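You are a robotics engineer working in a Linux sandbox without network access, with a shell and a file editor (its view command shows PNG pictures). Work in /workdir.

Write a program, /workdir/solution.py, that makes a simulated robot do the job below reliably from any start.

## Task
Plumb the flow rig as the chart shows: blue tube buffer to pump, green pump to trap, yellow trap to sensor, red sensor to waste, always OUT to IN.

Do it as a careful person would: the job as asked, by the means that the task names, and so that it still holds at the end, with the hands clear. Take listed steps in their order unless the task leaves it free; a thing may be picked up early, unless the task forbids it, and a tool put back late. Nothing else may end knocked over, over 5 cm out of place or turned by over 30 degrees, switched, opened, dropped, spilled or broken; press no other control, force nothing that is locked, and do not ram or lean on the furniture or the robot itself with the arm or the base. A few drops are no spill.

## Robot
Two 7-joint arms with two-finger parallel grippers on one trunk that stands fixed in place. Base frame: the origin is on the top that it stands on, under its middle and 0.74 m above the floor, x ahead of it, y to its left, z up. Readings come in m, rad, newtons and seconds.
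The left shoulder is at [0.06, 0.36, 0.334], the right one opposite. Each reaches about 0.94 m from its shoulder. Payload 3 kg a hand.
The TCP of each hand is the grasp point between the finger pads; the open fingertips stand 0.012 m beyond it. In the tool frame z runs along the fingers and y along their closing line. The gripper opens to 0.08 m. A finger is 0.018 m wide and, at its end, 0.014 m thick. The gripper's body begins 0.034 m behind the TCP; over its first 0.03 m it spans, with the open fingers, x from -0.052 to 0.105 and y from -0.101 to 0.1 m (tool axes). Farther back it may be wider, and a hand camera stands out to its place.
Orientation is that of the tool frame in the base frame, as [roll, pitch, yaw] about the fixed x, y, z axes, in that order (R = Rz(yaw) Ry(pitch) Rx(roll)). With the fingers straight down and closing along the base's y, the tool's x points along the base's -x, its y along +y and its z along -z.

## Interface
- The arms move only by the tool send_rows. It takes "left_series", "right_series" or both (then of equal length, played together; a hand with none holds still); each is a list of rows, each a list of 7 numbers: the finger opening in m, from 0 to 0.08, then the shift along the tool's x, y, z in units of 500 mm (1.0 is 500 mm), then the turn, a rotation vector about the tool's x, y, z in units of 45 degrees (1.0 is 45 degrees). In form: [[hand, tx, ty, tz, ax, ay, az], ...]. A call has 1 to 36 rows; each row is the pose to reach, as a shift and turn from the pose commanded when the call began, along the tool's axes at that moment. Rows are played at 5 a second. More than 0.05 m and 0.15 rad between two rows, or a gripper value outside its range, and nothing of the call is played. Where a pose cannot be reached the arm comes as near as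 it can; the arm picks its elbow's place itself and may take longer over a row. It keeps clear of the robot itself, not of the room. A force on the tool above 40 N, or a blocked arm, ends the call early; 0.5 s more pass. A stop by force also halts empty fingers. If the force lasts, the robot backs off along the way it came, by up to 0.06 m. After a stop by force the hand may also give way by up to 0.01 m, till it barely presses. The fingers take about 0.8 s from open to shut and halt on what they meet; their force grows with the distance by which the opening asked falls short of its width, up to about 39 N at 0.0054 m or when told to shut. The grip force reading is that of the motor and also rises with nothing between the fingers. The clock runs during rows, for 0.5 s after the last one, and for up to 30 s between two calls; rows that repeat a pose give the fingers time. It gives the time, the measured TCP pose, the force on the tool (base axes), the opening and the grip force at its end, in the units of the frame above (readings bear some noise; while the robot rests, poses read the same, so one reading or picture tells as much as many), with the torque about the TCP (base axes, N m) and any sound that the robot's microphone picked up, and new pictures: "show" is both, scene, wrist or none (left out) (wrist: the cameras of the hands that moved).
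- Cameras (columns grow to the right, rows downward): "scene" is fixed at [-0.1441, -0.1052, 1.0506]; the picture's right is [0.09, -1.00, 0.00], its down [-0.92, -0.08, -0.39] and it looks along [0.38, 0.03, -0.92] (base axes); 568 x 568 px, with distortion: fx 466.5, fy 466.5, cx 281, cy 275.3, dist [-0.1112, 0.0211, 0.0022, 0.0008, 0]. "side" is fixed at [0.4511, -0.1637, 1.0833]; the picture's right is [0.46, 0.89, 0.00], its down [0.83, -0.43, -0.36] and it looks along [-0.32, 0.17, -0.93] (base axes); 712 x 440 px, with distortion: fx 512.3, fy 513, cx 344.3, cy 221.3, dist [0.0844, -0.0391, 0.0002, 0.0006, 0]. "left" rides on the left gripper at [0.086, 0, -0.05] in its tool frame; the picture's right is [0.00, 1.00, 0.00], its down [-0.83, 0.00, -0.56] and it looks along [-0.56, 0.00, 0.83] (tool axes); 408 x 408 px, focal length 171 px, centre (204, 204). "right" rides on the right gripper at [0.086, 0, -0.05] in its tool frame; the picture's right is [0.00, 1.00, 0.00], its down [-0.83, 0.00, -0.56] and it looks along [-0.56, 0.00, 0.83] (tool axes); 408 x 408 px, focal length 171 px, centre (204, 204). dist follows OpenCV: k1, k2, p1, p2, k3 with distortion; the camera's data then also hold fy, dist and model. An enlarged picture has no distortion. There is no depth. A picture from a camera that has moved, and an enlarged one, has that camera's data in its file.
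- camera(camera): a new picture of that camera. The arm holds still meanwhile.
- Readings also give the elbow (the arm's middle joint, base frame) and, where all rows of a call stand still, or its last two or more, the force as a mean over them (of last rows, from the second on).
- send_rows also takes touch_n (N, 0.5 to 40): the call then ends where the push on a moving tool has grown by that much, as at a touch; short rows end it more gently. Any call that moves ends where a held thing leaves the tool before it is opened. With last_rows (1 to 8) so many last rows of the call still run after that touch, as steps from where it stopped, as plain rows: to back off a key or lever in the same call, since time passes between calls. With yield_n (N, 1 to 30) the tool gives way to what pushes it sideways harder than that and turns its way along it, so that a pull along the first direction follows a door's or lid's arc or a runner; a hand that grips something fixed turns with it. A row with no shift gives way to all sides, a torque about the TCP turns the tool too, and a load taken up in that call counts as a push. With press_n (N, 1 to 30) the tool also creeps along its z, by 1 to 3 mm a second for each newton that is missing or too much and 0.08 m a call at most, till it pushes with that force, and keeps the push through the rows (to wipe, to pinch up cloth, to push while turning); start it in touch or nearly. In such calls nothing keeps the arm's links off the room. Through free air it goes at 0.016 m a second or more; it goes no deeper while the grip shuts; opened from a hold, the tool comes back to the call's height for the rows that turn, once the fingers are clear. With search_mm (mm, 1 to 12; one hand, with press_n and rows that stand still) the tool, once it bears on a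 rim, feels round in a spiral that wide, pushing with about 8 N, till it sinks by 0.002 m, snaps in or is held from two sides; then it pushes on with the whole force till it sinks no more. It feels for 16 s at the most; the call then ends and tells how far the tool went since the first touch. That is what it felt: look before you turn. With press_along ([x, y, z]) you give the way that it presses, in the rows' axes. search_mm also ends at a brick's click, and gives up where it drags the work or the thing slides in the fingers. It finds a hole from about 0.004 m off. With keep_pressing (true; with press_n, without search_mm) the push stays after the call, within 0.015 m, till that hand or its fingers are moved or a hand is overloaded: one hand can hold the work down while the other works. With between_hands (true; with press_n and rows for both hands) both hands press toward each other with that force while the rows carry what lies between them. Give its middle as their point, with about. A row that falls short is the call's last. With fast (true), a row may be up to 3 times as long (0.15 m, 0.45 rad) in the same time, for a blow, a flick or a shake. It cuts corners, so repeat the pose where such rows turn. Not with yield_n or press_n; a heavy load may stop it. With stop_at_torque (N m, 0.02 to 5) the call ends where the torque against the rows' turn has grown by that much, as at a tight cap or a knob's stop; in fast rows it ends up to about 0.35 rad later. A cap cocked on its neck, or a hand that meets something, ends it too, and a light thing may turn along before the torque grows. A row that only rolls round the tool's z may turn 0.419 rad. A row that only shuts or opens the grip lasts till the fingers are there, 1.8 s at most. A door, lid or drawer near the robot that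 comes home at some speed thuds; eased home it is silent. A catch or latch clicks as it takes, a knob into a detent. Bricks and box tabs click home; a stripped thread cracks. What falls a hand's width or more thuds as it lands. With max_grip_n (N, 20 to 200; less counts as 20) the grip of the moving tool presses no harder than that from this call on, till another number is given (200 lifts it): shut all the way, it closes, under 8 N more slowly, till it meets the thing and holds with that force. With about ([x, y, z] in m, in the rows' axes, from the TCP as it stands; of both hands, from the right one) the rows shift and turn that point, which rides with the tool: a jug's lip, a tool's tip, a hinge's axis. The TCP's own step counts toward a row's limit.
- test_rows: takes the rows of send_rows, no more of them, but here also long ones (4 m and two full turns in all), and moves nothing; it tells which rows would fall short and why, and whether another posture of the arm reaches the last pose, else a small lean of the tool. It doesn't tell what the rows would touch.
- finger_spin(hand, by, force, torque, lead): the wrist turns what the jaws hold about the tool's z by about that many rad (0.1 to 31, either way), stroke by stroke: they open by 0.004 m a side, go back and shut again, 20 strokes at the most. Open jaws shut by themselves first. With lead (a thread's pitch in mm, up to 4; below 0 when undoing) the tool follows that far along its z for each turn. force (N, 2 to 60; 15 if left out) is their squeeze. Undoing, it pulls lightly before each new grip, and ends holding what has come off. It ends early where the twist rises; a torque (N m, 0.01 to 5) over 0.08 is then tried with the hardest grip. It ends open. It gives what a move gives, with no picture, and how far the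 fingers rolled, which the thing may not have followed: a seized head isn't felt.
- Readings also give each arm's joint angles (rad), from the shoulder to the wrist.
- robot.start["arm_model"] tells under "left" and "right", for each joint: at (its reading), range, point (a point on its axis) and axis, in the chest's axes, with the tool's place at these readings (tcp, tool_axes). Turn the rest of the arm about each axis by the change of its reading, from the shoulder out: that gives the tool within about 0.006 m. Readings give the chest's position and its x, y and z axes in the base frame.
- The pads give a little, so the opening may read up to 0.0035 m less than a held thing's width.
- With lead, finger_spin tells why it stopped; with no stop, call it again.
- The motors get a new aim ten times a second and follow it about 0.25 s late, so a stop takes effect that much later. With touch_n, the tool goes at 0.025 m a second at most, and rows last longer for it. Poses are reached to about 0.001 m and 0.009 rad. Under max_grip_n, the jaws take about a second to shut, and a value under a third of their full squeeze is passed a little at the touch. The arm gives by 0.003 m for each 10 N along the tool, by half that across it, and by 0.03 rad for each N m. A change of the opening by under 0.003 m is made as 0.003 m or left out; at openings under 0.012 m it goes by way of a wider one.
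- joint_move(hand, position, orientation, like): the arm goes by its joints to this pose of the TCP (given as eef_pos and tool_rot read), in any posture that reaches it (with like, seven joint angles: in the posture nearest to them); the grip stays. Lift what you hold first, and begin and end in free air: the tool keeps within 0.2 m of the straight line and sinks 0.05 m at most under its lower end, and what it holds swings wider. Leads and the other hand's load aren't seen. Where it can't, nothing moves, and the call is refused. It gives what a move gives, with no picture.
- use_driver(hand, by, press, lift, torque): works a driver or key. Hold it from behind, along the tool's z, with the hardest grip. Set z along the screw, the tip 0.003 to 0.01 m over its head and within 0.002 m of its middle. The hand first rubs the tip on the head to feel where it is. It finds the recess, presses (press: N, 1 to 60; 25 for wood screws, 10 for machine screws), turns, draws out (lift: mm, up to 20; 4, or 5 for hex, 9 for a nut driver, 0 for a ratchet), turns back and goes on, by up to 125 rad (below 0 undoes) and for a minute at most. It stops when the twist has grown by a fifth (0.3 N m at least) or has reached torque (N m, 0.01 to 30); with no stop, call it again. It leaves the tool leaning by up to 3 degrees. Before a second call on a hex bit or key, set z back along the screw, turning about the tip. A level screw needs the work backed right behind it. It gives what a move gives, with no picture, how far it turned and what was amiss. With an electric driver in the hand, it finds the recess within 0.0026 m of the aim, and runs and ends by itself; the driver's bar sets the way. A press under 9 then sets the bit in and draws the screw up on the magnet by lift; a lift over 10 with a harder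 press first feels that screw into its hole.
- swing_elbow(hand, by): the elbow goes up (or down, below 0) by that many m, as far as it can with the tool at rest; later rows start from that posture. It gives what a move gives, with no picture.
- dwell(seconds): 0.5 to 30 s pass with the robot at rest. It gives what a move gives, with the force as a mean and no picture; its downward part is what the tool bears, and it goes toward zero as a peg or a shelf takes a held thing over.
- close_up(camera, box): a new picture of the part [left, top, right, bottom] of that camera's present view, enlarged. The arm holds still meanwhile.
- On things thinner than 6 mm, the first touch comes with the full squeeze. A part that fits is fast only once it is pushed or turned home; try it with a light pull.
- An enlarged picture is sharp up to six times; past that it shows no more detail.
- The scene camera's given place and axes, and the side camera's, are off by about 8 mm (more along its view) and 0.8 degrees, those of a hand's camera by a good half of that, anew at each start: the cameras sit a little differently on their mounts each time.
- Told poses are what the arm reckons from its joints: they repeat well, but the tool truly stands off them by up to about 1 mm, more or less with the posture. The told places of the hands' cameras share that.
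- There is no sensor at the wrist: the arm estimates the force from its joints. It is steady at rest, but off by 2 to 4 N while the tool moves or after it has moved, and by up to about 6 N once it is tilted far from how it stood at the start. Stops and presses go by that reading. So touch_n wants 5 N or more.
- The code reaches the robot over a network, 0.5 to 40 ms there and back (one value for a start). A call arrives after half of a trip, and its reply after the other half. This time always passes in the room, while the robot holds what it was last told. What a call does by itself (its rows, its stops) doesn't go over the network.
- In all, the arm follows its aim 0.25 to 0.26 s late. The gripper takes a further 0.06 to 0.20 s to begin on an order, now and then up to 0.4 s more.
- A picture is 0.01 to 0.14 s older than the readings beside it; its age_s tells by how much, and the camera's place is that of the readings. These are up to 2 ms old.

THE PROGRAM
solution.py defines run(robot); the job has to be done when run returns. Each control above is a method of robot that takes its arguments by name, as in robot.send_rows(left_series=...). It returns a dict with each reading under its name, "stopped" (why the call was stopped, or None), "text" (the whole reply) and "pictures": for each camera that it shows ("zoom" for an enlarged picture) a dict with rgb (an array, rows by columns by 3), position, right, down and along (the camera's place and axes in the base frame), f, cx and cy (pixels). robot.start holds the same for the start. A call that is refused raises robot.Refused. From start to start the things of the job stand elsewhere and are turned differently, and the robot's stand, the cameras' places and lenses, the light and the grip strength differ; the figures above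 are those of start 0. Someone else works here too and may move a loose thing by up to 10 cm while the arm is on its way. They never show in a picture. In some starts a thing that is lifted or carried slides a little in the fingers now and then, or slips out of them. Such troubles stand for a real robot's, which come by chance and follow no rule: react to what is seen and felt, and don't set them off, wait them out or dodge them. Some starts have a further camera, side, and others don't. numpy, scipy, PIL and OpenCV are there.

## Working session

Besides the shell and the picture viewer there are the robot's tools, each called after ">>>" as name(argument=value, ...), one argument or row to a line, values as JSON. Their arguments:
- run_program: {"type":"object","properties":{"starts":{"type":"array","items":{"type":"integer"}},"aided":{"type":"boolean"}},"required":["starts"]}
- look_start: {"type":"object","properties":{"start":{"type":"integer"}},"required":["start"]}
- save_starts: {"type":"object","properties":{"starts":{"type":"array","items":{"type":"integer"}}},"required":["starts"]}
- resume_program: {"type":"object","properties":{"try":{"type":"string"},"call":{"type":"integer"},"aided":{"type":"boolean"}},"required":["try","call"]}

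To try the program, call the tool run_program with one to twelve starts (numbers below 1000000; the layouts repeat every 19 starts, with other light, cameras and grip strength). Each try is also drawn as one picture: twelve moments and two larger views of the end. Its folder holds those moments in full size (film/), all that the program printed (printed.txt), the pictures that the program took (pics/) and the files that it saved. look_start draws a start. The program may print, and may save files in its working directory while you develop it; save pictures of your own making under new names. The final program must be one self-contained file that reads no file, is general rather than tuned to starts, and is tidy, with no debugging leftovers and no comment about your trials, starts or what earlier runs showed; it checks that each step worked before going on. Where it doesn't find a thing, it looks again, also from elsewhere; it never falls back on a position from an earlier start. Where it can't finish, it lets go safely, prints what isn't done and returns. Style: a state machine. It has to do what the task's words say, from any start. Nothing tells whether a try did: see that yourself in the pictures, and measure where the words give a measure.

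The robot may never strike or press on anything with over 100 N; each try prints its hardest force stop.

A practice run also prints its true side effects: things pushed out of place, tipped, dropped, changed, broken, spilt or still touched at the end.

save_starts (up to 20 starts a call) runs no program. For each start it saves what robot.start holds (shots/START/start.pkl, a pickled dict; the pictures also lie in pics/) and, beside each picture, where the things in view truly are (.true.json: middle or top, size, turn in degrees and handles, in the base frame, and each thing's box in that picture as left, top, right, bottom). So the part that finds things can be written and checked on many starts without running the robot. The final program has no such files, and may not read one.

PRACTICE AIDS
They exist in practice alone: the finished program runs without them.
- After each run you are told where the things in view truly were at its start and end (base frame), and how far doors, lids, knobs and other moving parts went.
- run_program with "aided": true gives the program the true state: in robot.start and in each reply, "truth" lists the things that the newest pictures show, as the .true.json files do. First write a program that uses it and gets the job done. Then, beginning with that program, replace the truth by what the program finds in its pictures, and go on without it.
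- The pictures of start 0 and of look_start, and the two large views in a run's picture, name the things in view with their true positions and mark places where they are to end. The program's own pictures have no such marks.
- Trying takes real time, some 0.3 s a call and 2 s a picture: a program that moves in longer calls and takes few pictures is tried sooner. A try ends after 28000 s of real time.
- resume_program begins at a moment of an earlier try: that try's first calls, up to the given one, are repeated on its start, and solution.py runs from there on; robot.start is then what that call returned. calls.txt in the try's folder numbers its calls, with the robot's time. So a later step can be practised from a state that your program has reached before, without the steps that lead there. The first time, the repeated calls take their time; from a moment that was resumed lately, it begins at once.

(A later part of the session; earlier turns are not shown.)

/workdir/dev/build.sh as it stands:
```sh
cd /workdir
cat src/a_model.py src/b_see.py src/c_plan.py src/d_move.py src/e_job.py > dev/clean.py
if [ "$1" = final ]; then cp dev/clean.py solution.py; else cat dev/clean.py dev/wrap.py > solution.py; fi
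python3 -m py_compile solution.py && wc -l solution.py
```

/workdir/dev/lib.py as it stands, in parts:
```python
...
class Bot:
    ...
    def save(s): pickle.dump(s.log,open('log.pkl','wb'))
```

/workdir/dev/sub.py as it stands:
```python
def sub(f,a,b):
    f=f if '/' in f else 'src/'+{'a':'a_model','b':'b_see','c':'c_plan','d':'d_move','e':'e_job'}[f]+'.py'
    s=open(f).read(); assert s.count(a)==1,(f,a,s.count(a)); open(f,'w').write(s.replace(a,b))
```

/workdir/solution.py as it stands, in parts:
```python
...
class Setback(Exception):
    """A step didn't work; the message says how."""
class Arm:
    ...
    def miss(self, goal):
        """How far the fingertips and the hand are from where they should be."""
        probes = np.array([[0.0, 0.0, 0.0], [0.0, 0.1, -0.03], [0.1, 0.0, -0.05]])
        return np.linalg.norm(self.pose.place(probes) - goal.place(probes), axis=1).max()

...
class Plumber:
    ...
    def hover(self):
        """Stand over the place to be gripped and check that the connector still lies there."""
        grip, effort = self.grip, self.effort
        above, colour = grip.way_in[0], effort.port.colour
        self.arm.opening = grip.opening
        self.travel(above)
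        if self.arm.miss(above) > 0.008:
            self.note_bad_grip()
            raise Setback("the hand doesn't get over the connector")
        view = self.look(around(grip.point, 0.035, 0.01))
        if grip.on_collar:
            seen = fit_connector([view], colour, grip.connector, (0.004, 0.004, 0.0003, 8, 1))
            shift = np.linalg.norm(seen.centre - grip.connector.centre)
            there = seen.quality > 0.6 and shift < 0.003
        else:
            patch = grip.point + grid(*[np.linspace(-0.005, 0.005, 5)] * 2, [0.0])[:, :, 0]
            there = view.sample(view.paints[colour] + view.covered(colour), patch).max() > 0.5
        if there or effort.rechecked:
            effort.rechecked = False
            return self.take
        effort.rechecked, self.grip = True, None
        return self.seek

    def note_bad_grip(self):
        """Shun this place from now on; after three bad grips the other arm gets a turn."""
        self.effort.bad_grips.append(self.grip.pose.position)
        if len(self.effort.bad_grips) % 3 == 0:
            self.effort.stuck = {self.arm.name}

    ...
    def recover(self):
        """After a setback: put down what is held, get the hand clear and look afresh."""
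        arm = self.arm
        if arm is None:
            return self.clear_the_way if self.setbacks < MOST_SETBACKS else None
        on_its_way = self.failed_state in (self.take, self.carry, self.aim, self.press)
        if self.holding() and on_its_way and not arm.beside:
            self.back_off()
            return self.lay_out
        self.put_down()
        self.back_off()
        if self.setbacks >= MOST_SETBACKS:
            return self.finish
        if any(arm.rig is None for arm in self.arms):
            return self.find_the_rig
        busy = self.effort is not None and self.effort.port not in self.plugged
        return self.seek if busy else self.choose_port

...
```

>>> run_program(
  starts=[4021,4022,4023,4024,4025,4026,4027,4028,4029,4030,4031,4032],
  aided=true,
)

```text
start 4021: the program ran to its end; ended at 771 s after 535 calls; force stops 0; side effects: none; picture: runs/071_start4021/film.png
truly, at the start (base frame, m): yellow tube middle [0.109, 0.169, 0.003]; yellow connector middle [0.215, 0.185, 0.007], turned -95.0 degrees; yellow connector middle [0.21, 0.135, 0.007], turned -95.0 degrees; red tube middle [0.14, 0.003, 0.003]; red connector middle [0.217, 0.077, 0.007], turned -60.0 degrees; red connector middle [0.242, 0.033, 0.007], turned -60.0 degrees; blue tube middle [0.079, -0.122, 0.003]; blue connector middle [0.154, -0.046, 0.007], turned -58.0 degrees; blue connector middle [0.18, -0.088, 0.007], turned -58.0 degrees; green tube middle [0.135, -0.218, 0.003]; green connector middle [0.24, -0.234, 0.007], turned -112.0 degrees; green connector middle [0.221, -0.28, 0.007], turned -112.0 degrees; plumbing chart middle [0.514, 0.0, 0.133], turned -87.0 degrees
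truly, at the end (base frame, m): yellow tube middle [0.176, 0.003, 0.026]; yellow connector middle [0.269, 0.086, 0.047], turned -90.0 degrees; yellow connector middle [0.269, -0.086, 0.047], turned -90.0 degrees; red tube middle [0.172, -0.184, 0.022]; red connector middle [0.269, -0.138, 0.047], turned -90.0 degrees; red connector middle [0.269, -0.224, 0.047], turned -90.0 degrees; blue tube middle [0.18, 0.125, 0.024]; blue connector middle [0.269, 0.224, 0.047], turned -90.0 degrees; blue connector middle [0.269, 0.026, 0.047], turned -90.0 degrees; green tube middle [0.175, 0.056, 0.025]; green connector middle [0.269, 0.138, 0.047], turned -90.0 degrees; green connector middle [0.269, -0.026, 0.047], turned -90.0 degrees
DROP fetch red [  0.34   0.44   0.44 -17.57  10.91] [[0.3, 0.37, 0.02], [0.3, 0.47, 0.01], [0.36, 0.45, 0.01]]
fetch: injected drop
All four tubes are plugged in.
0:svtLvtP 1:svtP 2:svtP 3:svtLsvtP 4:svtSsvtFP 5:svtLvtP 6:svtPI 7:svtSsvtF!svsvtFP

start 4022: the program ran to its end; ended at 1181 s after 767 calls; force stops 0; side effects: none; picture: runs/071_start4022/film.png
truly, at the start (base frame, m): yellow tube middle [0.151, 0.178, 0.003]; yellow connector middle [0.254, 0.206, 0.007], turned -88.0 degrees; yellow connector middle [0.255, 0.156, 0.007], turned -88.0 degrees; red tube middle [0.149, 0.007, 0.003]; red connector middle [0.229, 0.076, 0.007], turned -69.0 degrees; red connector middle [0.257, 0.026, 0.007], turned -66.0 degrees; blue tube middle [0.142, -0.011, 0.006]; blue connector middle [0.25, -0.016, 0.007], turned -104.0 degrees; blue connector middle [0.233, -0.063, 0.007], turned -105.0 degrees; green tube middle [0.084, -0.134, 0.003]; green connector middle [0.188, -0.158, 0.007], turned -117.0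 degrees; green connector middle [0.166, -0.202, 0.007], turned -117.0 degrees; plumbing chart middle [0.528, -0.038, 0.133], turned -91.0 degrees
truly, at the end (base frame, m): yellow tube middle [0.176, 0.0, 0.027]; yellow connector middle [0.268, 0.086, 0.048], turned -89.0 degrees; yellow connector middle [0.269, -0.086, 0.047], turned -90.0 degrees; red tube middle [0.233, -0.177, 0.032]; red connector middle [0.269, -0.138, 0.047], turned -90.0 degrees; red connector middle [0.269, -0.224, 0.047], turned -90.0 degrees; blue tube middle [0.18, 0.126, 0.024]; blue connector middle [0.269, 0.224, 0.047], turned -90.0 degrees; blue connector middle [0.269, 0.026, 0.047], turned -90.0 degrees; green tube middle [0.175, 0.056, 0.025]; green connector middle [0.269, 0.138, 0.047], turned -90.0 degrees; green connector middle [0.269, -0.026, 0.047], turned -90.0 degrees
stow: stopped in row 5 (right hand): the held thing left the tool; the commanded pose is now the measured one
DROP stow red [  0.27   0.23   0.44 -20.     0.  ] [[0.15, 0.2, 0.02], [0.2, 0.29, 0.01], [0.23, 0.26, 0.01]]
stow: injected drop
hover: stopped in row 18 (left hand): the arm was blocked (arm near the robot's body); the commanded pose is now the measured one
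hover: stopped in row 19 (left hand): the arm was blocked (arm near the robot's body); the commanded pose is now the measured one
hover: stopped in row 19 (left hand): the arm was blocked (arm near the robot's body); the commanded pose is now the measured one
hover: stopped in row 14 (left hand): the arm was blocked (arm near the robot's body); the commanded pose is now the measured one
All four tubes are plugged in.
0:svtP 1:svtP 2:svtP 3:svtLsvtP 4:svtS!svtSsvtFP 5:svtLsvtP 6:sv!sv!sv!ssvtLsvtPI 7:svtS!svsvtLsvtSsvtFLvtPUHLvtLv!svtP

start 4023: the program ran to its end; ended at 1103 s after 727 calls; force stops 0; side effects: none; picture: runs/071_start4023/film.png
truly, at the start (base frame, m): yellow tube middle [0.08, 0.19, 0.004]; yellow connector middle [0.175, 0.243, 0.007], turned -72.0 degrees; yellow connector middle [0.182, 0.199, 0.007], turned -70.0 degrees; red tube middle [0.123, 0.137, 0.004]; red connector middle [0.223, 0.161, 0.007], turned -95.0 degrees; red connector middle [0.23, 0.109, 0.007], turned -91.0 degrees; blue tube middle [0.067, -0.118, 0.003]; blue connector middle [0.151, -0.053, 0.007], turned -66.0 degrees; blue connector middle [0.171, -0.099, 0.007], turned -66.0 degrees; green tube middle [0.137, -0.152, 0.003]; green connector middle [0.239, -0.11, 0.007], turned -95.0 degrees; green connector middle [0.235, -0.16, 0.007], turned -95.0 degrees; plumbing chart middle [0.507, -0.003, 0.133], turned -91.0 degrees
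truly, at the end (base frame, m): yellow tube middle [0.176, 0.0, 0.024]; yellow connector middle [0.269, 0.086, 0.047], turned -89.0 degrees; yellow connector middle [0.269, -0.086, 0.047], turned -90.0 degrees; red tube middle [0.169, -0.186, 0.033]; red connector middle [0.269, -0.138, 0.047], turned -91.0 degrees; red connector middle [0.269, -0.224, 0.047], turned -90.0 degrees; blue tube middle [0.18, 0.125, 0.024]; blue connector middle [0.269, 0.224, 0.047], turned -90.0 degrees; blue connector middle [0.269, 0.026, 0.047], turned -90.0 degrees; green tube middle [0.176, 0.045, 0.026]; green connector middle [0.269, 0.138, 0.047], turned -90.0 degrees; green connector middle [0.269, -0.026, 0.047], turned -90.0 degrees
DROP fetch red [  0.29   0.31   0.44 -20.     0.  ] [[0.24, 0.28, 0.03], [0.3, 0.35, 0.02], [0.25, 0.38, 0.01]]
fetch: injected drop
All four tubes are plugged in.
0:svtLvtP 1:svtP 2:svtLsvtP 3:svtP 4:svtSsvtFP 5:svtLsvtP 6:svtPI 7:svtSsvtF!svsvsvtFLsvsvtLsvtLsvtHLsvtLsvtLsvtP

start 4024: the program ran to its end; ended at 778 s after 550 calls; force stops 0; side effects: none; picture: runs/071_start4024/film.png
truly, at the start (base frame, m): yellow tube middle [0.134, 0.146, 0.005]; yellow connector middle [0.229, 0.199, 0.007], turned -73.0 degrees; yellow connector middle [0.238, 0.149, 0.007], turned -74.0 degrees; red tube middle [0.099, 0.075, 0.004]; red connector middle [0.2, 0.053, 0.007], turned -118.0 degrees; red connector middle [0.185, 0.009, 0.007], turned -115.0 degrees; blue tube middle [0.121, -0.09, 0.003]; blue connector middle [0.228, -0.082, 0.007], turned -99.0 degrees; blue connector middle [0.22, -0.132, 0.007], turned -99.0 degrees; green tube middle [0.009, -0.2, 0.003]; green connector middle [0.096, -0.139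, 0.007], turned -69.0 degrees; green connector middle [0.114, -0.186, 0.007], turned -69.0 degrees; plumbing chart middle [0.526, 0.012, 0.133], turned -89.0 degrees
truly, at the end (base frame, m): yellow tube middle [0.176, -0.001, 0.026]; yellow connector middle [0.269, 0.086, 0.047], turned -90.0 degrees; yellow connector middle [0.269, -0.086, 0.047], turned -90.0 degrees; red tube middle [0.171, -0.184, 0.022]; red connector middle [0.269, -0.138, 0.047], turned -90.0 degrees; red connector middle [0.269, -0.224, 0.047], turned -90.0 degrees; blue tube middle [0.18, 0.125, 0.024]; blue connector middle [0.269, 0.224, 0.047], turned -90.0 degrees; blue connector middle [0.269, 0.026, 0.046], turned -89.0 degrees; green tube middle [0.175, 0.056, 0.025]; green connector middle [0.269, 0.138, 0.047], turned -90.0 degrees; green connector middle [0.269, -0.026, 0.047], turned -90.0 degrees
DROP stow red [  0.33   0.43   0.44 -20.     0.  ] [[0.25, 0.41, 0.02], [0.28, 0.51, 0.01], [0.32, 0.48, 0.01]]
stow: injected drop
lay_out: stopped in row 2 (right hand): the arm was blocked (arm near the robot's body); the commanded pose is now the measured one
All four tubes are plugged in.
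0:svtP 1:svtPRI 2:svtP 3:svtLvtP 4:svtSsvtFL!svtP 5:svtP 6:svtPI 7:svtS!svsvsvssvsvsvsvtFP

start 4025: the program ran to its end; ended at 1262 s after 1049 calls; force stops 0; side effects: none; picture: runs/071_start4025/film.png
truly, at the start (base frame, m): yellow tube middle [0.077, 0.197, 0.004]; yellow connector middle [0.174, 0.243, 0.007], turned -77.0 degrees; yellow connector middle [0.181, 0.2, 0.007], turned -75.0 degrees; red tube middle [0.144, 0.163, 0.003]; red connector middle [0.25, 0.175, 0.007], turned -96.0 degrees; red connector middle [0.244, 0.126, 0.007], turned -97.0 degrees; blue tube middle [0.117, 0.069, 0.003]; blue connector middle [0.223, 0.057, 0.007], turned -110.0 degrees; blue connector middle [0.206, 0.01, 0.007], turned -110.0 degrees; green tube middle [0.137, -0.192, 0.003]; green connector middle [0.243, -0.196, 0.007], turned -106.0 degrees; green connector middle [0.23, -0.244, 0.007], turned -106.0 degrees; plumbing chart middle [0.517, 0.011, 0.133], turned -86.0 degrees
truly, at the end (base frame, m): yellow tube middle [0.177, 0.001, 0.022]; yellow connector middle [0.269, 0.086, 0.047], turned -89.0 degrees; yellow connector middle [0.269, -0.086, 0.047], turned -90.0 degrees; red tube middle [0.236, -0.143, 0.045]; red connector middle [0.269, -0.224, 0.048], turned 89.0 degrees; red connector middle [0.269, -0.138, 0.047], turned -90.0 degrees; blue tube middle [0.18, 0.125, 0.024]; blue connector middle [0.269, 0.224, 0.047], turned -90.0 degrees; blue connector middle [0.268, 0.026, 0.046], turned -89.0 degrees; green tube middle [0.175, 0.055, 0.025]; green connector middle [0.269, 0.138, 0.047], turned -90.0 degrees; green connector middle [0.269, -0.026, 0.047], turned -90.0 degrees
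DROP stow red [  0.31   0.38   0.44 -20.     0.  ] [[0.23, 0.29, 0.02], [0.24, 0.39, 0.01], [0.28, 0.37, 0.01]]
stow: injected drop
All four tubes are plugged in.
0:svtP 1:svtPRI 2:svtP 3:svtLsvtP 4:svtSsvtFP 5:svtP 6:svsvtLsvtLsvtLsvtLsvtLsvtLssvtPI 7:svtS!svtSsvtFLvtPUHLvtLvtLvtP

start 4026: the program ran to its end; ended at 1240 s after 818 calls; force stops 0; side effects: none; picture: runs/071_start4026/film.png
truly, at the start (base frame, m): yellow tube middle [0.062, 0.147, 0.003]; yellow connector middle [0.135, 0.224, 0.007], turned -57.0 degrees; yellow connector middle [0.162, 0.182, 0.007], turned -57.0 degrees; red tube middle [0.156, 0.076, 0.003]; red connector middle [0.262, 0.062, 0.007], turned -111.0 degrees; red connector middle [0.244, 0.015, 0.007], turned -111.0 degrees; blue tube middle [0.154, -0.076, 0.003]; blue connector middle [0.25, -0.03, 0.007], turned -78.0 degrees; blue connector middle [0.26, -0.079, 0.007], turned -78.0 degrees; green tube middle [0.076, -0.188, 0.003]; green connector middle [0.162, -0.125, 0.007], turned -67.0 degrees; green connector middle [0.181, -0.171, 0.007], turned -67.0 degrees; plumbing chart middle [0.512, -0.054, 0.133], turned -90.0 degrees
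truly, at the end (base frame, m): yellow tube middle [0.189, -0.002, 0.029]; yellow connector middle [0.269, -0.086, 0.047], turned -92.0 degrees; yellow connector middle [0.269, 0.086, 0.047], turned -89.0 degrees; red tube middle [0.17, -0.183, 0.026]; red connector middle [0.269, -0.138, 0.047], turned -90.0 degrees; red connector middle [0.269, -0.224, 0.047], turned -91.0 degrees; blue tube middle [0.181, 0.128, 0.024]; blue connector middle [0.269, 0.224, 0.047], turned -90.0 degrees; blue connector middle [0.269, 0.026, 0.047], turned -91.0 degrees; green tube middle [0.175, 0.05, 0.025]; green connector middle [0.269, 0.138, 0.047], turned -89.0 degrees; green connector middle [0.268, -0.026, 0.047], turned -90.0 degrees
DROP stow yellow [  0.25   0.17   0.44 -20.     0.  ] [[0.17, -0.21, 0.02], [0.12, -0.11, 0.01], [0.22, -0.12, 0.02]]
stow: injected drop
All four tubes are plugged in.
0:svtP 1:svtP 2:svtP 3:svtLsvtP 4:svtS!svtSsvtsvtFLsvtLsvtsvtsvtLsvtHLsvtP 5:svtLsvtLsvtLsvtP 6:svtLsvtLsvtPI 7:svtSsvtFP

start 4027: the program ran to its end; ended at 756 s after 511 calls; force stops 0; side effects: none; picture: runs/071_start4027/film.png
truly, at the start (base frame, m): yellow tube middle [0.019, 0.139, 0.003]; yellow connector middle [0.117, 0.181, 0.007], turned -80.0 degrees; yellow connector middle [0.125, 0.132, 0.007], turned -80.0 degrees; red tube middle [0.145, 0.04, 0.003]; red connector middle [0.222, 0.113, 0.007], turned -60.0 degrees; red connector middle [0.247, 0.07, 0.007], turned -60.0 degrees; blue tube middle [0.076, -0.116, 0.004]; blue connector middle [0.146, -0.036, 0.006], turned -55.0 degrees; blue connector middle [0.175, -0.077, 0.007], turned -55.0 degrees; green tube middle [0.107, -0.163, 0.004]; green connector middle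 [0.207, -0.201, 0.007], turned -124.0 degrees; green connector middle [0.179, -0.242, 0.007], turned -124.0 degrees; plumbing chart middle [0.517, -0.01, 0.133], turned -93.0 degrees
truly, at the end (base frame, m): yellow tube middle [0.189, 0.001, 0.031]; yellow connector middle [0.269, -0.086, 0.047], turned -91.0 degrees; yellow connector middle [0.269, 0.086, 0.047], turned -90.0 degrees; red tube middle [0.172, -0.184, 0.021]; red connector middle [0.269, -0.138, 0.047], turned -90.0 degrees; red connector middle [0.269, -0.224, 0.047], turned -90.0 degrees; blue tube middle [0.179, 0.125, 0.028]; blue connector middle [0.269, 0.224, 0.047], turned -90.0 degrees; blue connector middle [0.269, 0.026, 0.047], turned -90.0 degrees; green tube middle [0.175, 0.058, 0.024]; green connector middle [0.269, 0.138, 0.047], turned -90.0 degrees; green connector middle [0.269, -0.026, 0.047], turned -90.0 degrees
DROP stow yellow [  0.25   0.17   0.44 -20.     0.  ] [[0.2, -0.03, 0.02], [0.14, -0.11, 0.01], [0.18, -0.13, 0.01]]
stow: injected drop
All four tubes are plugged in.
0:svtLvtP 1:svtP 2:svtLvtP 3:svtP 4:svtS!svtSsvtFP 5:svtP 6:svtLsvtPI 7:svtSsvtFP

start 4028: the program ran to its end; ended at 1147 s after 855 calls; force stops 0; side effects: none; picture: runs/071_start4028/film.png
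truly, at the start (base frame, m): yellow tube middle [0.149, 0.188, 0.003]; yellow connector middle [0.249, 0.223, 0.007], turned -84.0 degrees; yellow connector middle [0.254, 0.173, 0.007], turned -84.0 degrees; red tube middle [0.149, 0.017, 0.003]; red connector middle [0.247, 0.064, 0.007], turned -75.0 degrees; red connector middle [0.253, 0.018, 0.007], turned -75.0 degrees; blue tube middle [0.14, -0.062, 0.003]; blue connector middle [0.247, -0.047, 0.007], turned -92.0 degrees; blue connector middle [0.239, -0.093, 0.007], turned -94.0 degrees; green tube middle [0.035, -0.101, 0.004]; green connector middle [0.134, -0.059, 0.007], turned -80.0 degrees; green connector middle [0.141, -0.112, 0.007], turned -82.0 degrees; plumbing chart middle [0.519, 0.045, 0.133], turned -86.0 degrees
truly, at the end (base frame, m): yellow tube middle [0.179, 0.005, 0.023]; yellow connector middle [0.269, 0.086, 0.047], turned -90.0 degrees; yellow connector middle [0.269, -0.086, 0.047], turned -90.0 degrees; red tube middle [0.179, -0.201, 0.021]; red connector middle [0.269, -0.138, 0.047], turned -90.0 degrees; red connector middle [0.269, -0.224, 0.047], turned -90.0 degrees; blue tube middle [0.181, 0.117, 0.025]; blue connector middle [0.269, 0.224, 0.047], turned -89.0 degrees; blue connector middle [0.269, 0.026, 0.047], turned -90.0 degrees; green tube middle [0.175, 0.053, 0.025]; green connector middle [0.269, 0.138, 0.047], turned -90.0 degrees; green connector middle [0.269, -0.026, 0.047], turned -90.0 degrees
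DROP fetch red [  0.27   0.22   0.44 -20.     0.  ] [[0.18, 0.21, 0.02], [0.23, 0.31, 0.01], [0.26, 0.27, 0.01]]
fetch: injected drop
All four tubes are plugged in.
0:svtPPPLsvtP 1:svtP 2:svtP 3:svtLvtPRI 4:svtSsvtFPRI 5:svtLsvtP 6:svtLvtPI 7:svtSsvtF!svsvtLsvtLsvtLsvtLsvtP

start 4029: the program ran to its end; ended at 858 s after 599 calls; force stops 0; side effects: none; picture: runs/071_start4029/film.png
truly, at the start (base frame, m): yellow tube middle [0.069, 0.117, 0.004]; yellow connector middle [0.142, 0.193, 0.007], turned -60.0 degrees; yellow connector middle [0.17, 0.155, 0.007], turned -57.0 degrees; red tube middle [0.132, 0.077, 0.003]; red connector middle [0.232, 0.041, 0.007], turned -123.0 degrees; red connector middle [0.204, -0.001, 0.007], turned -123.0 degrees; blue tube middle [0.156, -0.051, 0.003]; blue connector middle [0.26, -0.076, 0.007], turned -117.0 degrees; blue connector middle [0.237, -0.121, 0.007], turned -117.0 degrees; green tube middle [0.113, -0.227, 0.003]; green connector middle [0.215, -0.199, 0.007], turned -88.0 degrees; green connector middle [0.217, -0.249, 0.007], turned -88.0 degrees; plumbing chart middle [0.517, -0.031, 0.133], turned -88.0 degrees
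truly, at the end (base frame, m): yellow tube middle [0.178, 0.003, 0.023]; yellow connector middle [0.269, 0.086, 0.047], turned -90.0 degrees; yellow connector middle [0.269, -0.086, 0.047], turned -90.0 degrees; red tube middle [0.172, -0.184, 0.022]; red connector middle [0.269, -0.138, 0.047], turned -90.0 degrees; red connector middle [0.269, -0.224, 0.047], turned -90.0 degrees; blue tube middle [0.181, 0.125, 0.023]; blue connector middle [0.269, 0.224, 0.047], turned -90.0 degrees; blue connector middle [0.269, 0.026, 0.047], turned -90.0 degrees; green tube middle [0.175, 0.056, 0.025]; green connector middle [0.269, 0.138, 0.047], turned -90.0 degrees; green connector middle [0.269, -0.026, 0.047], turned -90.0 degrees
DROP stow red [  0.27   0.23   0.44 -20.     0.  ] [[0.19, 0.18, 0.02], [0.18, 0.28, 0.01], [0.23, 0.27, 0.01]]
stow: injected drop
All four tubes are plugged in.
0:svtPLsvtP 1:svtP 2:svtP 3:svtLsvtP 4:svtSsvtFP 5:svtP 6:svtLsvtLvtPI 7:svtS!svtLsvtSsvtFP

start 4030: the program ran to its end; ended at 1085 s after 796 calls; force stops 0; side effects: none; picture: runs/071_start4030/film.png
truly, at the start (base frame, m): yellow tube middle [0.024, 0.2, 0.003]; yellow connector middle [0.131, 0.192, 0.007], turned -108.0 degrees; yellow connector middle [0.115, 0.145, 0.007], turned -108.0 degrees; red tube middle [0.125, 0.006, 0.005]; red connector middle [0.214, 0.067, 0.007], turned -71.0 degrees; red connector middle [0.231, 0.014, 0.007], turned -70.0 degrees; blue tube middle [0.137, 0.01, 0.004]; blue connector middle [0.238, -0.027, 0.006], turned -124.0 degrees; blue connector middle [0.209, -0.068, 0.006], turned -123.0 degrees; green tube middle [0.059, -0.181, 0.003]; green connector middle [0.162, -0.155, 0.007], turned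 -90.0 degrees; green connector middle [0.163, -0.205, 0.007], turned -90.0 degrees; plumbing chart middle [0.522, -0.006, 0.133], turned -88.0 degrees
truly, at the end (base frame, m): yellow tube middle [0.176, 0.003, 0.027]; yellow connector middle [0.269, 0.086, 0.047], turned -90.0 degrees; yellow connector middle [0.269, -0.086, 0.047], turned -90.0 degrees; red tube middle [0.171, -0.184, 0.033]; red connector middle [0.269, -0.224, 0.047], turned 90.0 degrees; red connector middle [0.269, -0.138, 0.047], turned 90.0 degrees; blue tube middle [0.18, 0.125, 0.025]; blue connector middle [0.269, 0.224, 0.047], turned -90.0 degrees; blue connector middle [0.269, 0.026, 0.047], turned -90.0 degrees; green tube middle [0.175, 0.057, 0.025]; green connector middle [0.269, 0.138, 0.047], turned -90.0 degrees; green connector middle [0.269, -0.026, 0.047], turned -90.0 degrees
DROP fetch red [  0.35   0.44   0.44 -16.48  15.84] [[0.28, 0.37, 0.02], [0.3, 0.47, 0.01], [0.34, 0.44, 0.01]]
fetch: injected drop
All four tubes are plugged in.
0:svtLsvtP 1:svtP 2:svtP 3:svtLsvtP 4:svtSsvtFP 5:svtP 6:svsvtLsvtPI 7:svtSsvtF!svtFLvsvsvtLsvtLsvsvsvsvsvsvtFLsvtP

start 4031: the program ran to its end; ended at 926 s after 649 calls; force stops 0; side effects: none; picture: runs/071_start4031/film.png
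truly, at the start (base frame, m): yellow tube middle [0.054, 0.146, 0.005]; yellow connector middle [0.151, 0.167, 0.007], turned -99.0 degrees; yellow connector middle [0.164, 0.122, 0.007], turned -92.0 degrees; red tube middle [0.124, 0.156, 0.003]; red connector middle [0.218, 0.208, 0.007], turned -74.0 degrees; red connector middle [0.23, 0.159, 0.007], turned -75.0 degrees; blue tube middle [0.139, -0.094, 0.003]; blue connector middle [0.225, -0.03, 0.007], turned -67.0 degrees; blue connector middle [0.244, -0.076, 0.007], turned -67.0 degrees; green tube middle [0.085, -0.156, 0.004]; green connector middle [0.17, -0.092, 0.007], turned -67.0 degrees; green connector middle [0.19, -0.138, 0.007], turned -66.0 degrees; plumbing chart middle [0.511, 0.031, 0.133], turned -93.0 degrees
truly, at the end (base frame, m): yellow tube middle [0.176, 0.05, 0.026]; yellow connector middle [0.269, 0.136, 0.047], turned -90.0 degrees; yellow connector middle [0.269, -0.036, 0.047], turned -90.0 degrees; red tube middle [0.172, -0.135, 0.023]; red connector middle [0.269, -0.088, 0.047], turned -90.0 degrees; red connector middle [0.269, -0.174, 0.047], turned -90.0 degrees; blue tube middle [0.18, 0.173, 0.024]; blue connector middle [0.269, 0.273, 0.047], turned -88.0 degrees; blue connector middle [0.269, 0.076, 0.047], turned -90.0 degrees; green tube middle [0.175, 0.106, 0.025]; green connector middle [0.269, 0.188, 0.047], turned -90.0 degrees; green connector middle [0.269, 0.024, 0.047], turned -90.0 degrees
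DROP fetch red [  0.25   0.11   0.44 -20.     0.  ] [[0.18, 0.05, 0.03], [0.18, 0.15, 0.01], [0.23, 0.13, 0.01]]
fetch: injected drop
All four tubes are plugged in.
0:svtP 1:svtPRI 2:svtP 3:svtLvtP 4:svtSsvtFP 5:svtP 6:svtLvtPI 7:svtSsvtF!svtLsvtLsvtLsvtP

start 4032: the program ran to its end; ended at 847 s after 588 calls; force stops 0; side effects: none; picture: runs/071_start4032/film.png
truly, at the start (base frame, m): yellow tube middle [0.156, 0.175, 0.003]; yellow connector middle [0.259, 0.204, 0.007], turned -88.0 degrees; yellow connector middle [0.261, 0.154, 0.007], turned -88.0 degrees; red tube middle [0.122, -0.02, 0.003]; red connector middle [0.193, 0.059, 0.007], turned -55.0 degrees; red connector middle [0.221, 0.018, 0.007], turned -55.0 degrees; blue tube middle [0.071, -0.113, 0.003]; blue connector middle [0.17, -0.073, 0.007], turned -81.0 degrees; blue connector middle [0.177, -0.122, 0.007], turned -81.0 degrees; green tube middle [0.066, -0.188, 0.003]; green connector middle [0.17, -0.166, 0.007], turned -92.0 degrees; green connector middle [0.169, -0.216, 0.007], turned -92.0 degrees; plumbing chart middle [0.52, 0.038, 0.133], turned -90.0 degrees
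truly, at the end (base frame, m): yellow tube middle [0.177, 0.001, 0.028]; yellow connector middle [0.269, -0.086, 0.047], turned 90.0 degrees; yellow connector middle [0.269, 0.086, 0.047], turned -90.0 degrees; red tube middle [0.171, -0.187, 0.022]; red connector middle [0.269, -0.138, 0.047], turned -90.0 degrees; red connector middle [0.269, -0.224, 0.047], turned -90.0 degrees; blue tube middle [0.18, 0.126, 0.024]; blue connector middle [0.269, 0.224, 0.047], turned -90.0 degrees; blue connector middle [0.269, 0.026, 0.046], turned -90.0 degrees; green tube middle [0.175, 0.056, 0.025]; green connector middle [0.269, 0.138, 0.047], turned -90.0 degrees; green connector middle [0.269, -0.026, 0.047], turned -90.0 degrees
DROP stow yellow [  0.25   0.07   0.44 -20.     0.  ] [[0.14, -0.02, 0.02], [0.2, -0.11, 0.01], [0.23, -0.08, 0.01]]
stow: injected drop
All four tubes are plugged in.
0:svtLvtP 1:svtPPRI 2:svtP 3:svtLsvtP 4:svtS!svtSsvtFLsvtP 5:svsvtLvtP 6:svtPI 7:svtSsvtFP
```

```bash
cd /workdir && grep -c "hardest press" runs/07[01]_*/dev.txt | grep -v ":0"; grep -B3 "SETBACK.*blocked" runs/071_start4022/dev.txt | grep -v SETBACK | cut -c1-200; python3 dev/sum.py 071_start4022 560 | cut -c1-230; python3 - <<'EOF'
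from PIL import Image
import glob
out=Image.new('RGB',(1400,700))
for k,r in enumerate(('071_start4022','071_start4025')):
    im=Image.open(f'runs/{r}/film.png').convert('RGB').crop((120,600,520,1000))
    f=sorted(glob.glob(f'runs/{r}/film/*.png'))[-1]
    im=Image.open(f).convert('RGB'); w,h=im.size
    out.paste(im.crop((int(w*.2),int(h*.25),int(w*.8),int(h*.85))).resize((700,700),Image.LANCZOS),(700*k,0))
out.save('v/a.png')
EOF
```

```text
  grip [ 0.0288 -0.219   0.0171] [-113.   26.    0.] spot -0.007 open 0.04 cost 5.99 plug side [0. 0.]
HOVER red tube in SENSOR OUT left
    #562 859.8 send l  p [ 0.0394 -0.203   0.1115] [-110.4   25.4   -0.7] F [0.8, 1.5, -0.1] w 0.04 q [ 1.2  0.4  0.5  2.4  0.4 -0.1 -0.7] ey 0.1679 stops so far: 1 | stopped in row 18 (left hand): th
--
  grip [ 0.0289 -0.2188  0.0171] [-113.   26.    0.] spot -0.007 open 0.04 cost 5.98 plug side [0. 0.]
HOVER red tube in SENSOR OUT left
    #579 879.7 send l  p [ 0.0362 -0.2026  0.1025] [-113.8   25.9    0.2] F [0.0, -0.7, 0.1] w 0.04 q [ 1.   0.5  0.5  2.4 -0.7 -0.1  0.1] ey 0.162 stops so far: 2 | stopped in row 19 (left hand): the
--
  grip [ 0.0283 -0.2191  0.0176] [-113.   26.    0.] spot -0.007 open 0.04 cost 6.12 plug side [0. 0.]
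HOVER red tube in SENSOR OUT left
    #599 903.3 send l  p [ 0.0354 -0.2038  0.1013] [-113.6   25.9    0.2] F [-0.6, 0.0, 1.0] w 0.04 q [ 1.   0.5  0.5  2.4 -0.7 -0.1  0.1] ey 0.1611 stops so far: 3 | stopped in row 19 (left hand): th
--
  grip [ 0.0596 -0.1592  0.016 ] [-109.   26.    0.] spot -0.007 open 0.033 cost 3.92 plug side [0. 0.]
HOVER red tube in WASTE IN left
    #659 1010.9 send l  p [ 0.1056 -0.1601  0.1255] [-76.   17.6  -6.9] F [0.0, 0.0, -0.7] w 0.0336 q [ 1.   0.3  0.4  2.5 -0.1  0.1  0.2] ey 0.2091 stops so far: 4 | stopped in row 14 (left hand): th
 !the arm was blocked (arm near th [RECOVER]
#567 r:SENSO l v100 c(23,-222,8 h-153 p-5 q92) G(y-113 t26 s-7 $6.0 plug) !the arm was blocked (arm near th [RECOVER]
#587 r:SENSO l v104 c(22,-222,8 h-153 p-7 q92) G(y-113 t26 s-7 $6.1 plug) !the arm was blocked (arm near th [RECOVER] [UNPLUG] <pop@609> LIFT_OUT L(212,-165,17 y-0 t24)->220,-165
#621 r:WASTI l v107 c(220,-164,6 h9 p0 q94) c(74,-172,6 h-159 p0 q93) G(y9 t13 s-7 $5.2 plug) w11.8 L(198,-120,16 y0 t13)->205,-120
#646 r:WASTI l v111 c(207,-121,6 h13 p0 q94) c(54,-164,6 h-139 p0 q92) G(y-109 t26 s-7 $3.9 plug) !the arm was blocked (arm near th [RECOVER]
#664 r:WASTI l v115 c(207,-121,6 h13 p0 q94) c(54,-164,6 h-139 p0 q92) G(y-109 t26 s-7 $3.9 plug) w11.8 aim119 P <snap@689>
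#699 r:SENSO l v121 c(265,-63,6 h28 p0 q90) G(y30 t13 s-79 $7.2) w2.9 L(134,-136,29 y-15 t3)->202,-136
#727 r:SENSO l v126 c(166,-90,10 h87 p-20 q94) G(y57 t-15 s-7 $1.6 plug) w11.8 aim130 P <snap@751> [INSPECT] [FINISH]
```

View /workdir/v/a.png

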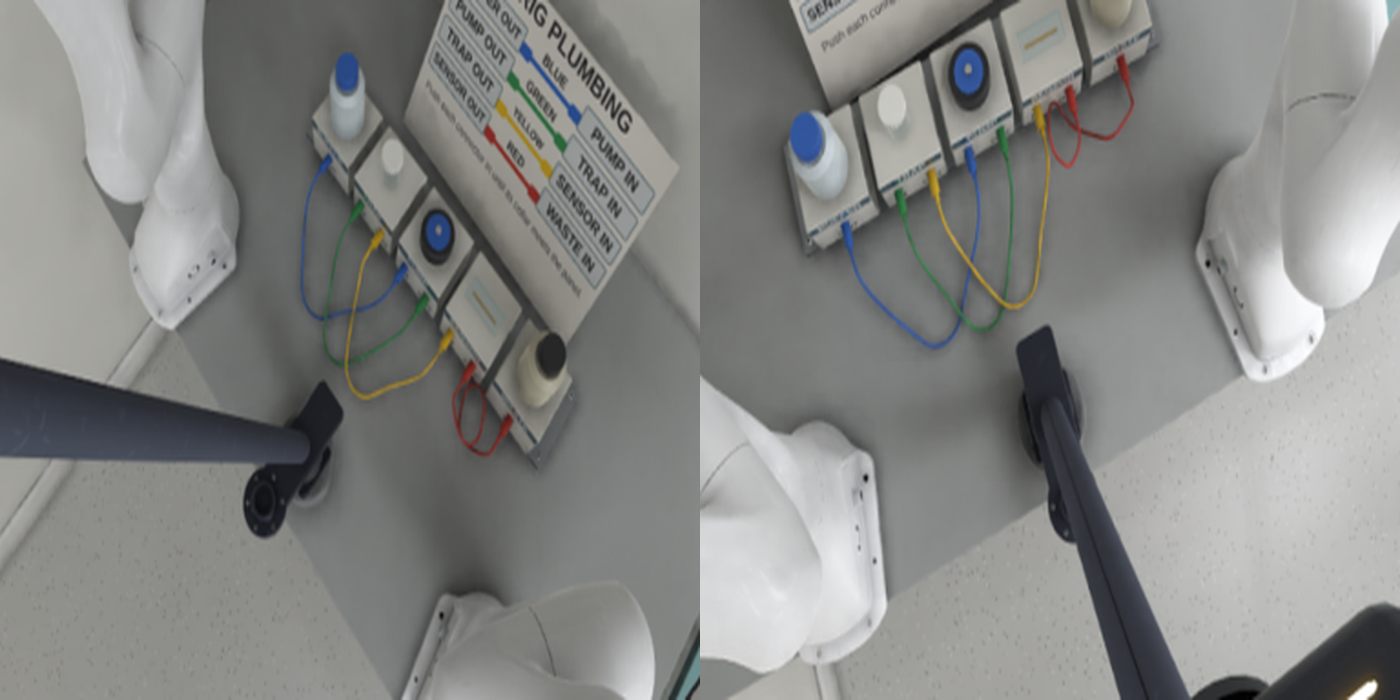

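```bash
cd /workdir && python3 - <<'EOF'
exec(open('dev/sub.py').read())
sub('e', '''        if self.arm.miss(above) > 0.008:
            self.note_bad_grip()
            raise Setback("the hand doesn't get over the connector")''', '''        if self.arm.miss(above) > 0.008:
            raise Setback("the hand doesn't get over the connector")''')
sub('e', '''        on_its_way = self.failed_state in (self.take, self.carry, self.aim, self.press)
''', '''        if self.failed_state == self.hover:
            self.note_bad_grip()
        on_its_way = self.failed_state in (self.take, self.carry, self.aim, self.press)
''')
EOF
sh dev/build.sh final; awk 'length>100' solution.py; python3 -m pyflakes solution.py 2>&1 | head; grep -n -i "start \|trial\|debug\|run 0\|layout\|open(\|pickle\|truth" solution.py | head -20; cp solution.py dev/final_072.py; rm -rf src_072; cp -r src src_072; md5sum solution.py
```

```text
1955 solution.py
python3.13: No module named pyflakes
1735:            distance = np.linalg.norm(start - place) + 1e-6
1736:            end = place + (start - place) * min(self.grip.trailing / distance, 1.0)
72ae0cc8c6e87519d95c8dc44d436210  solution.py
```

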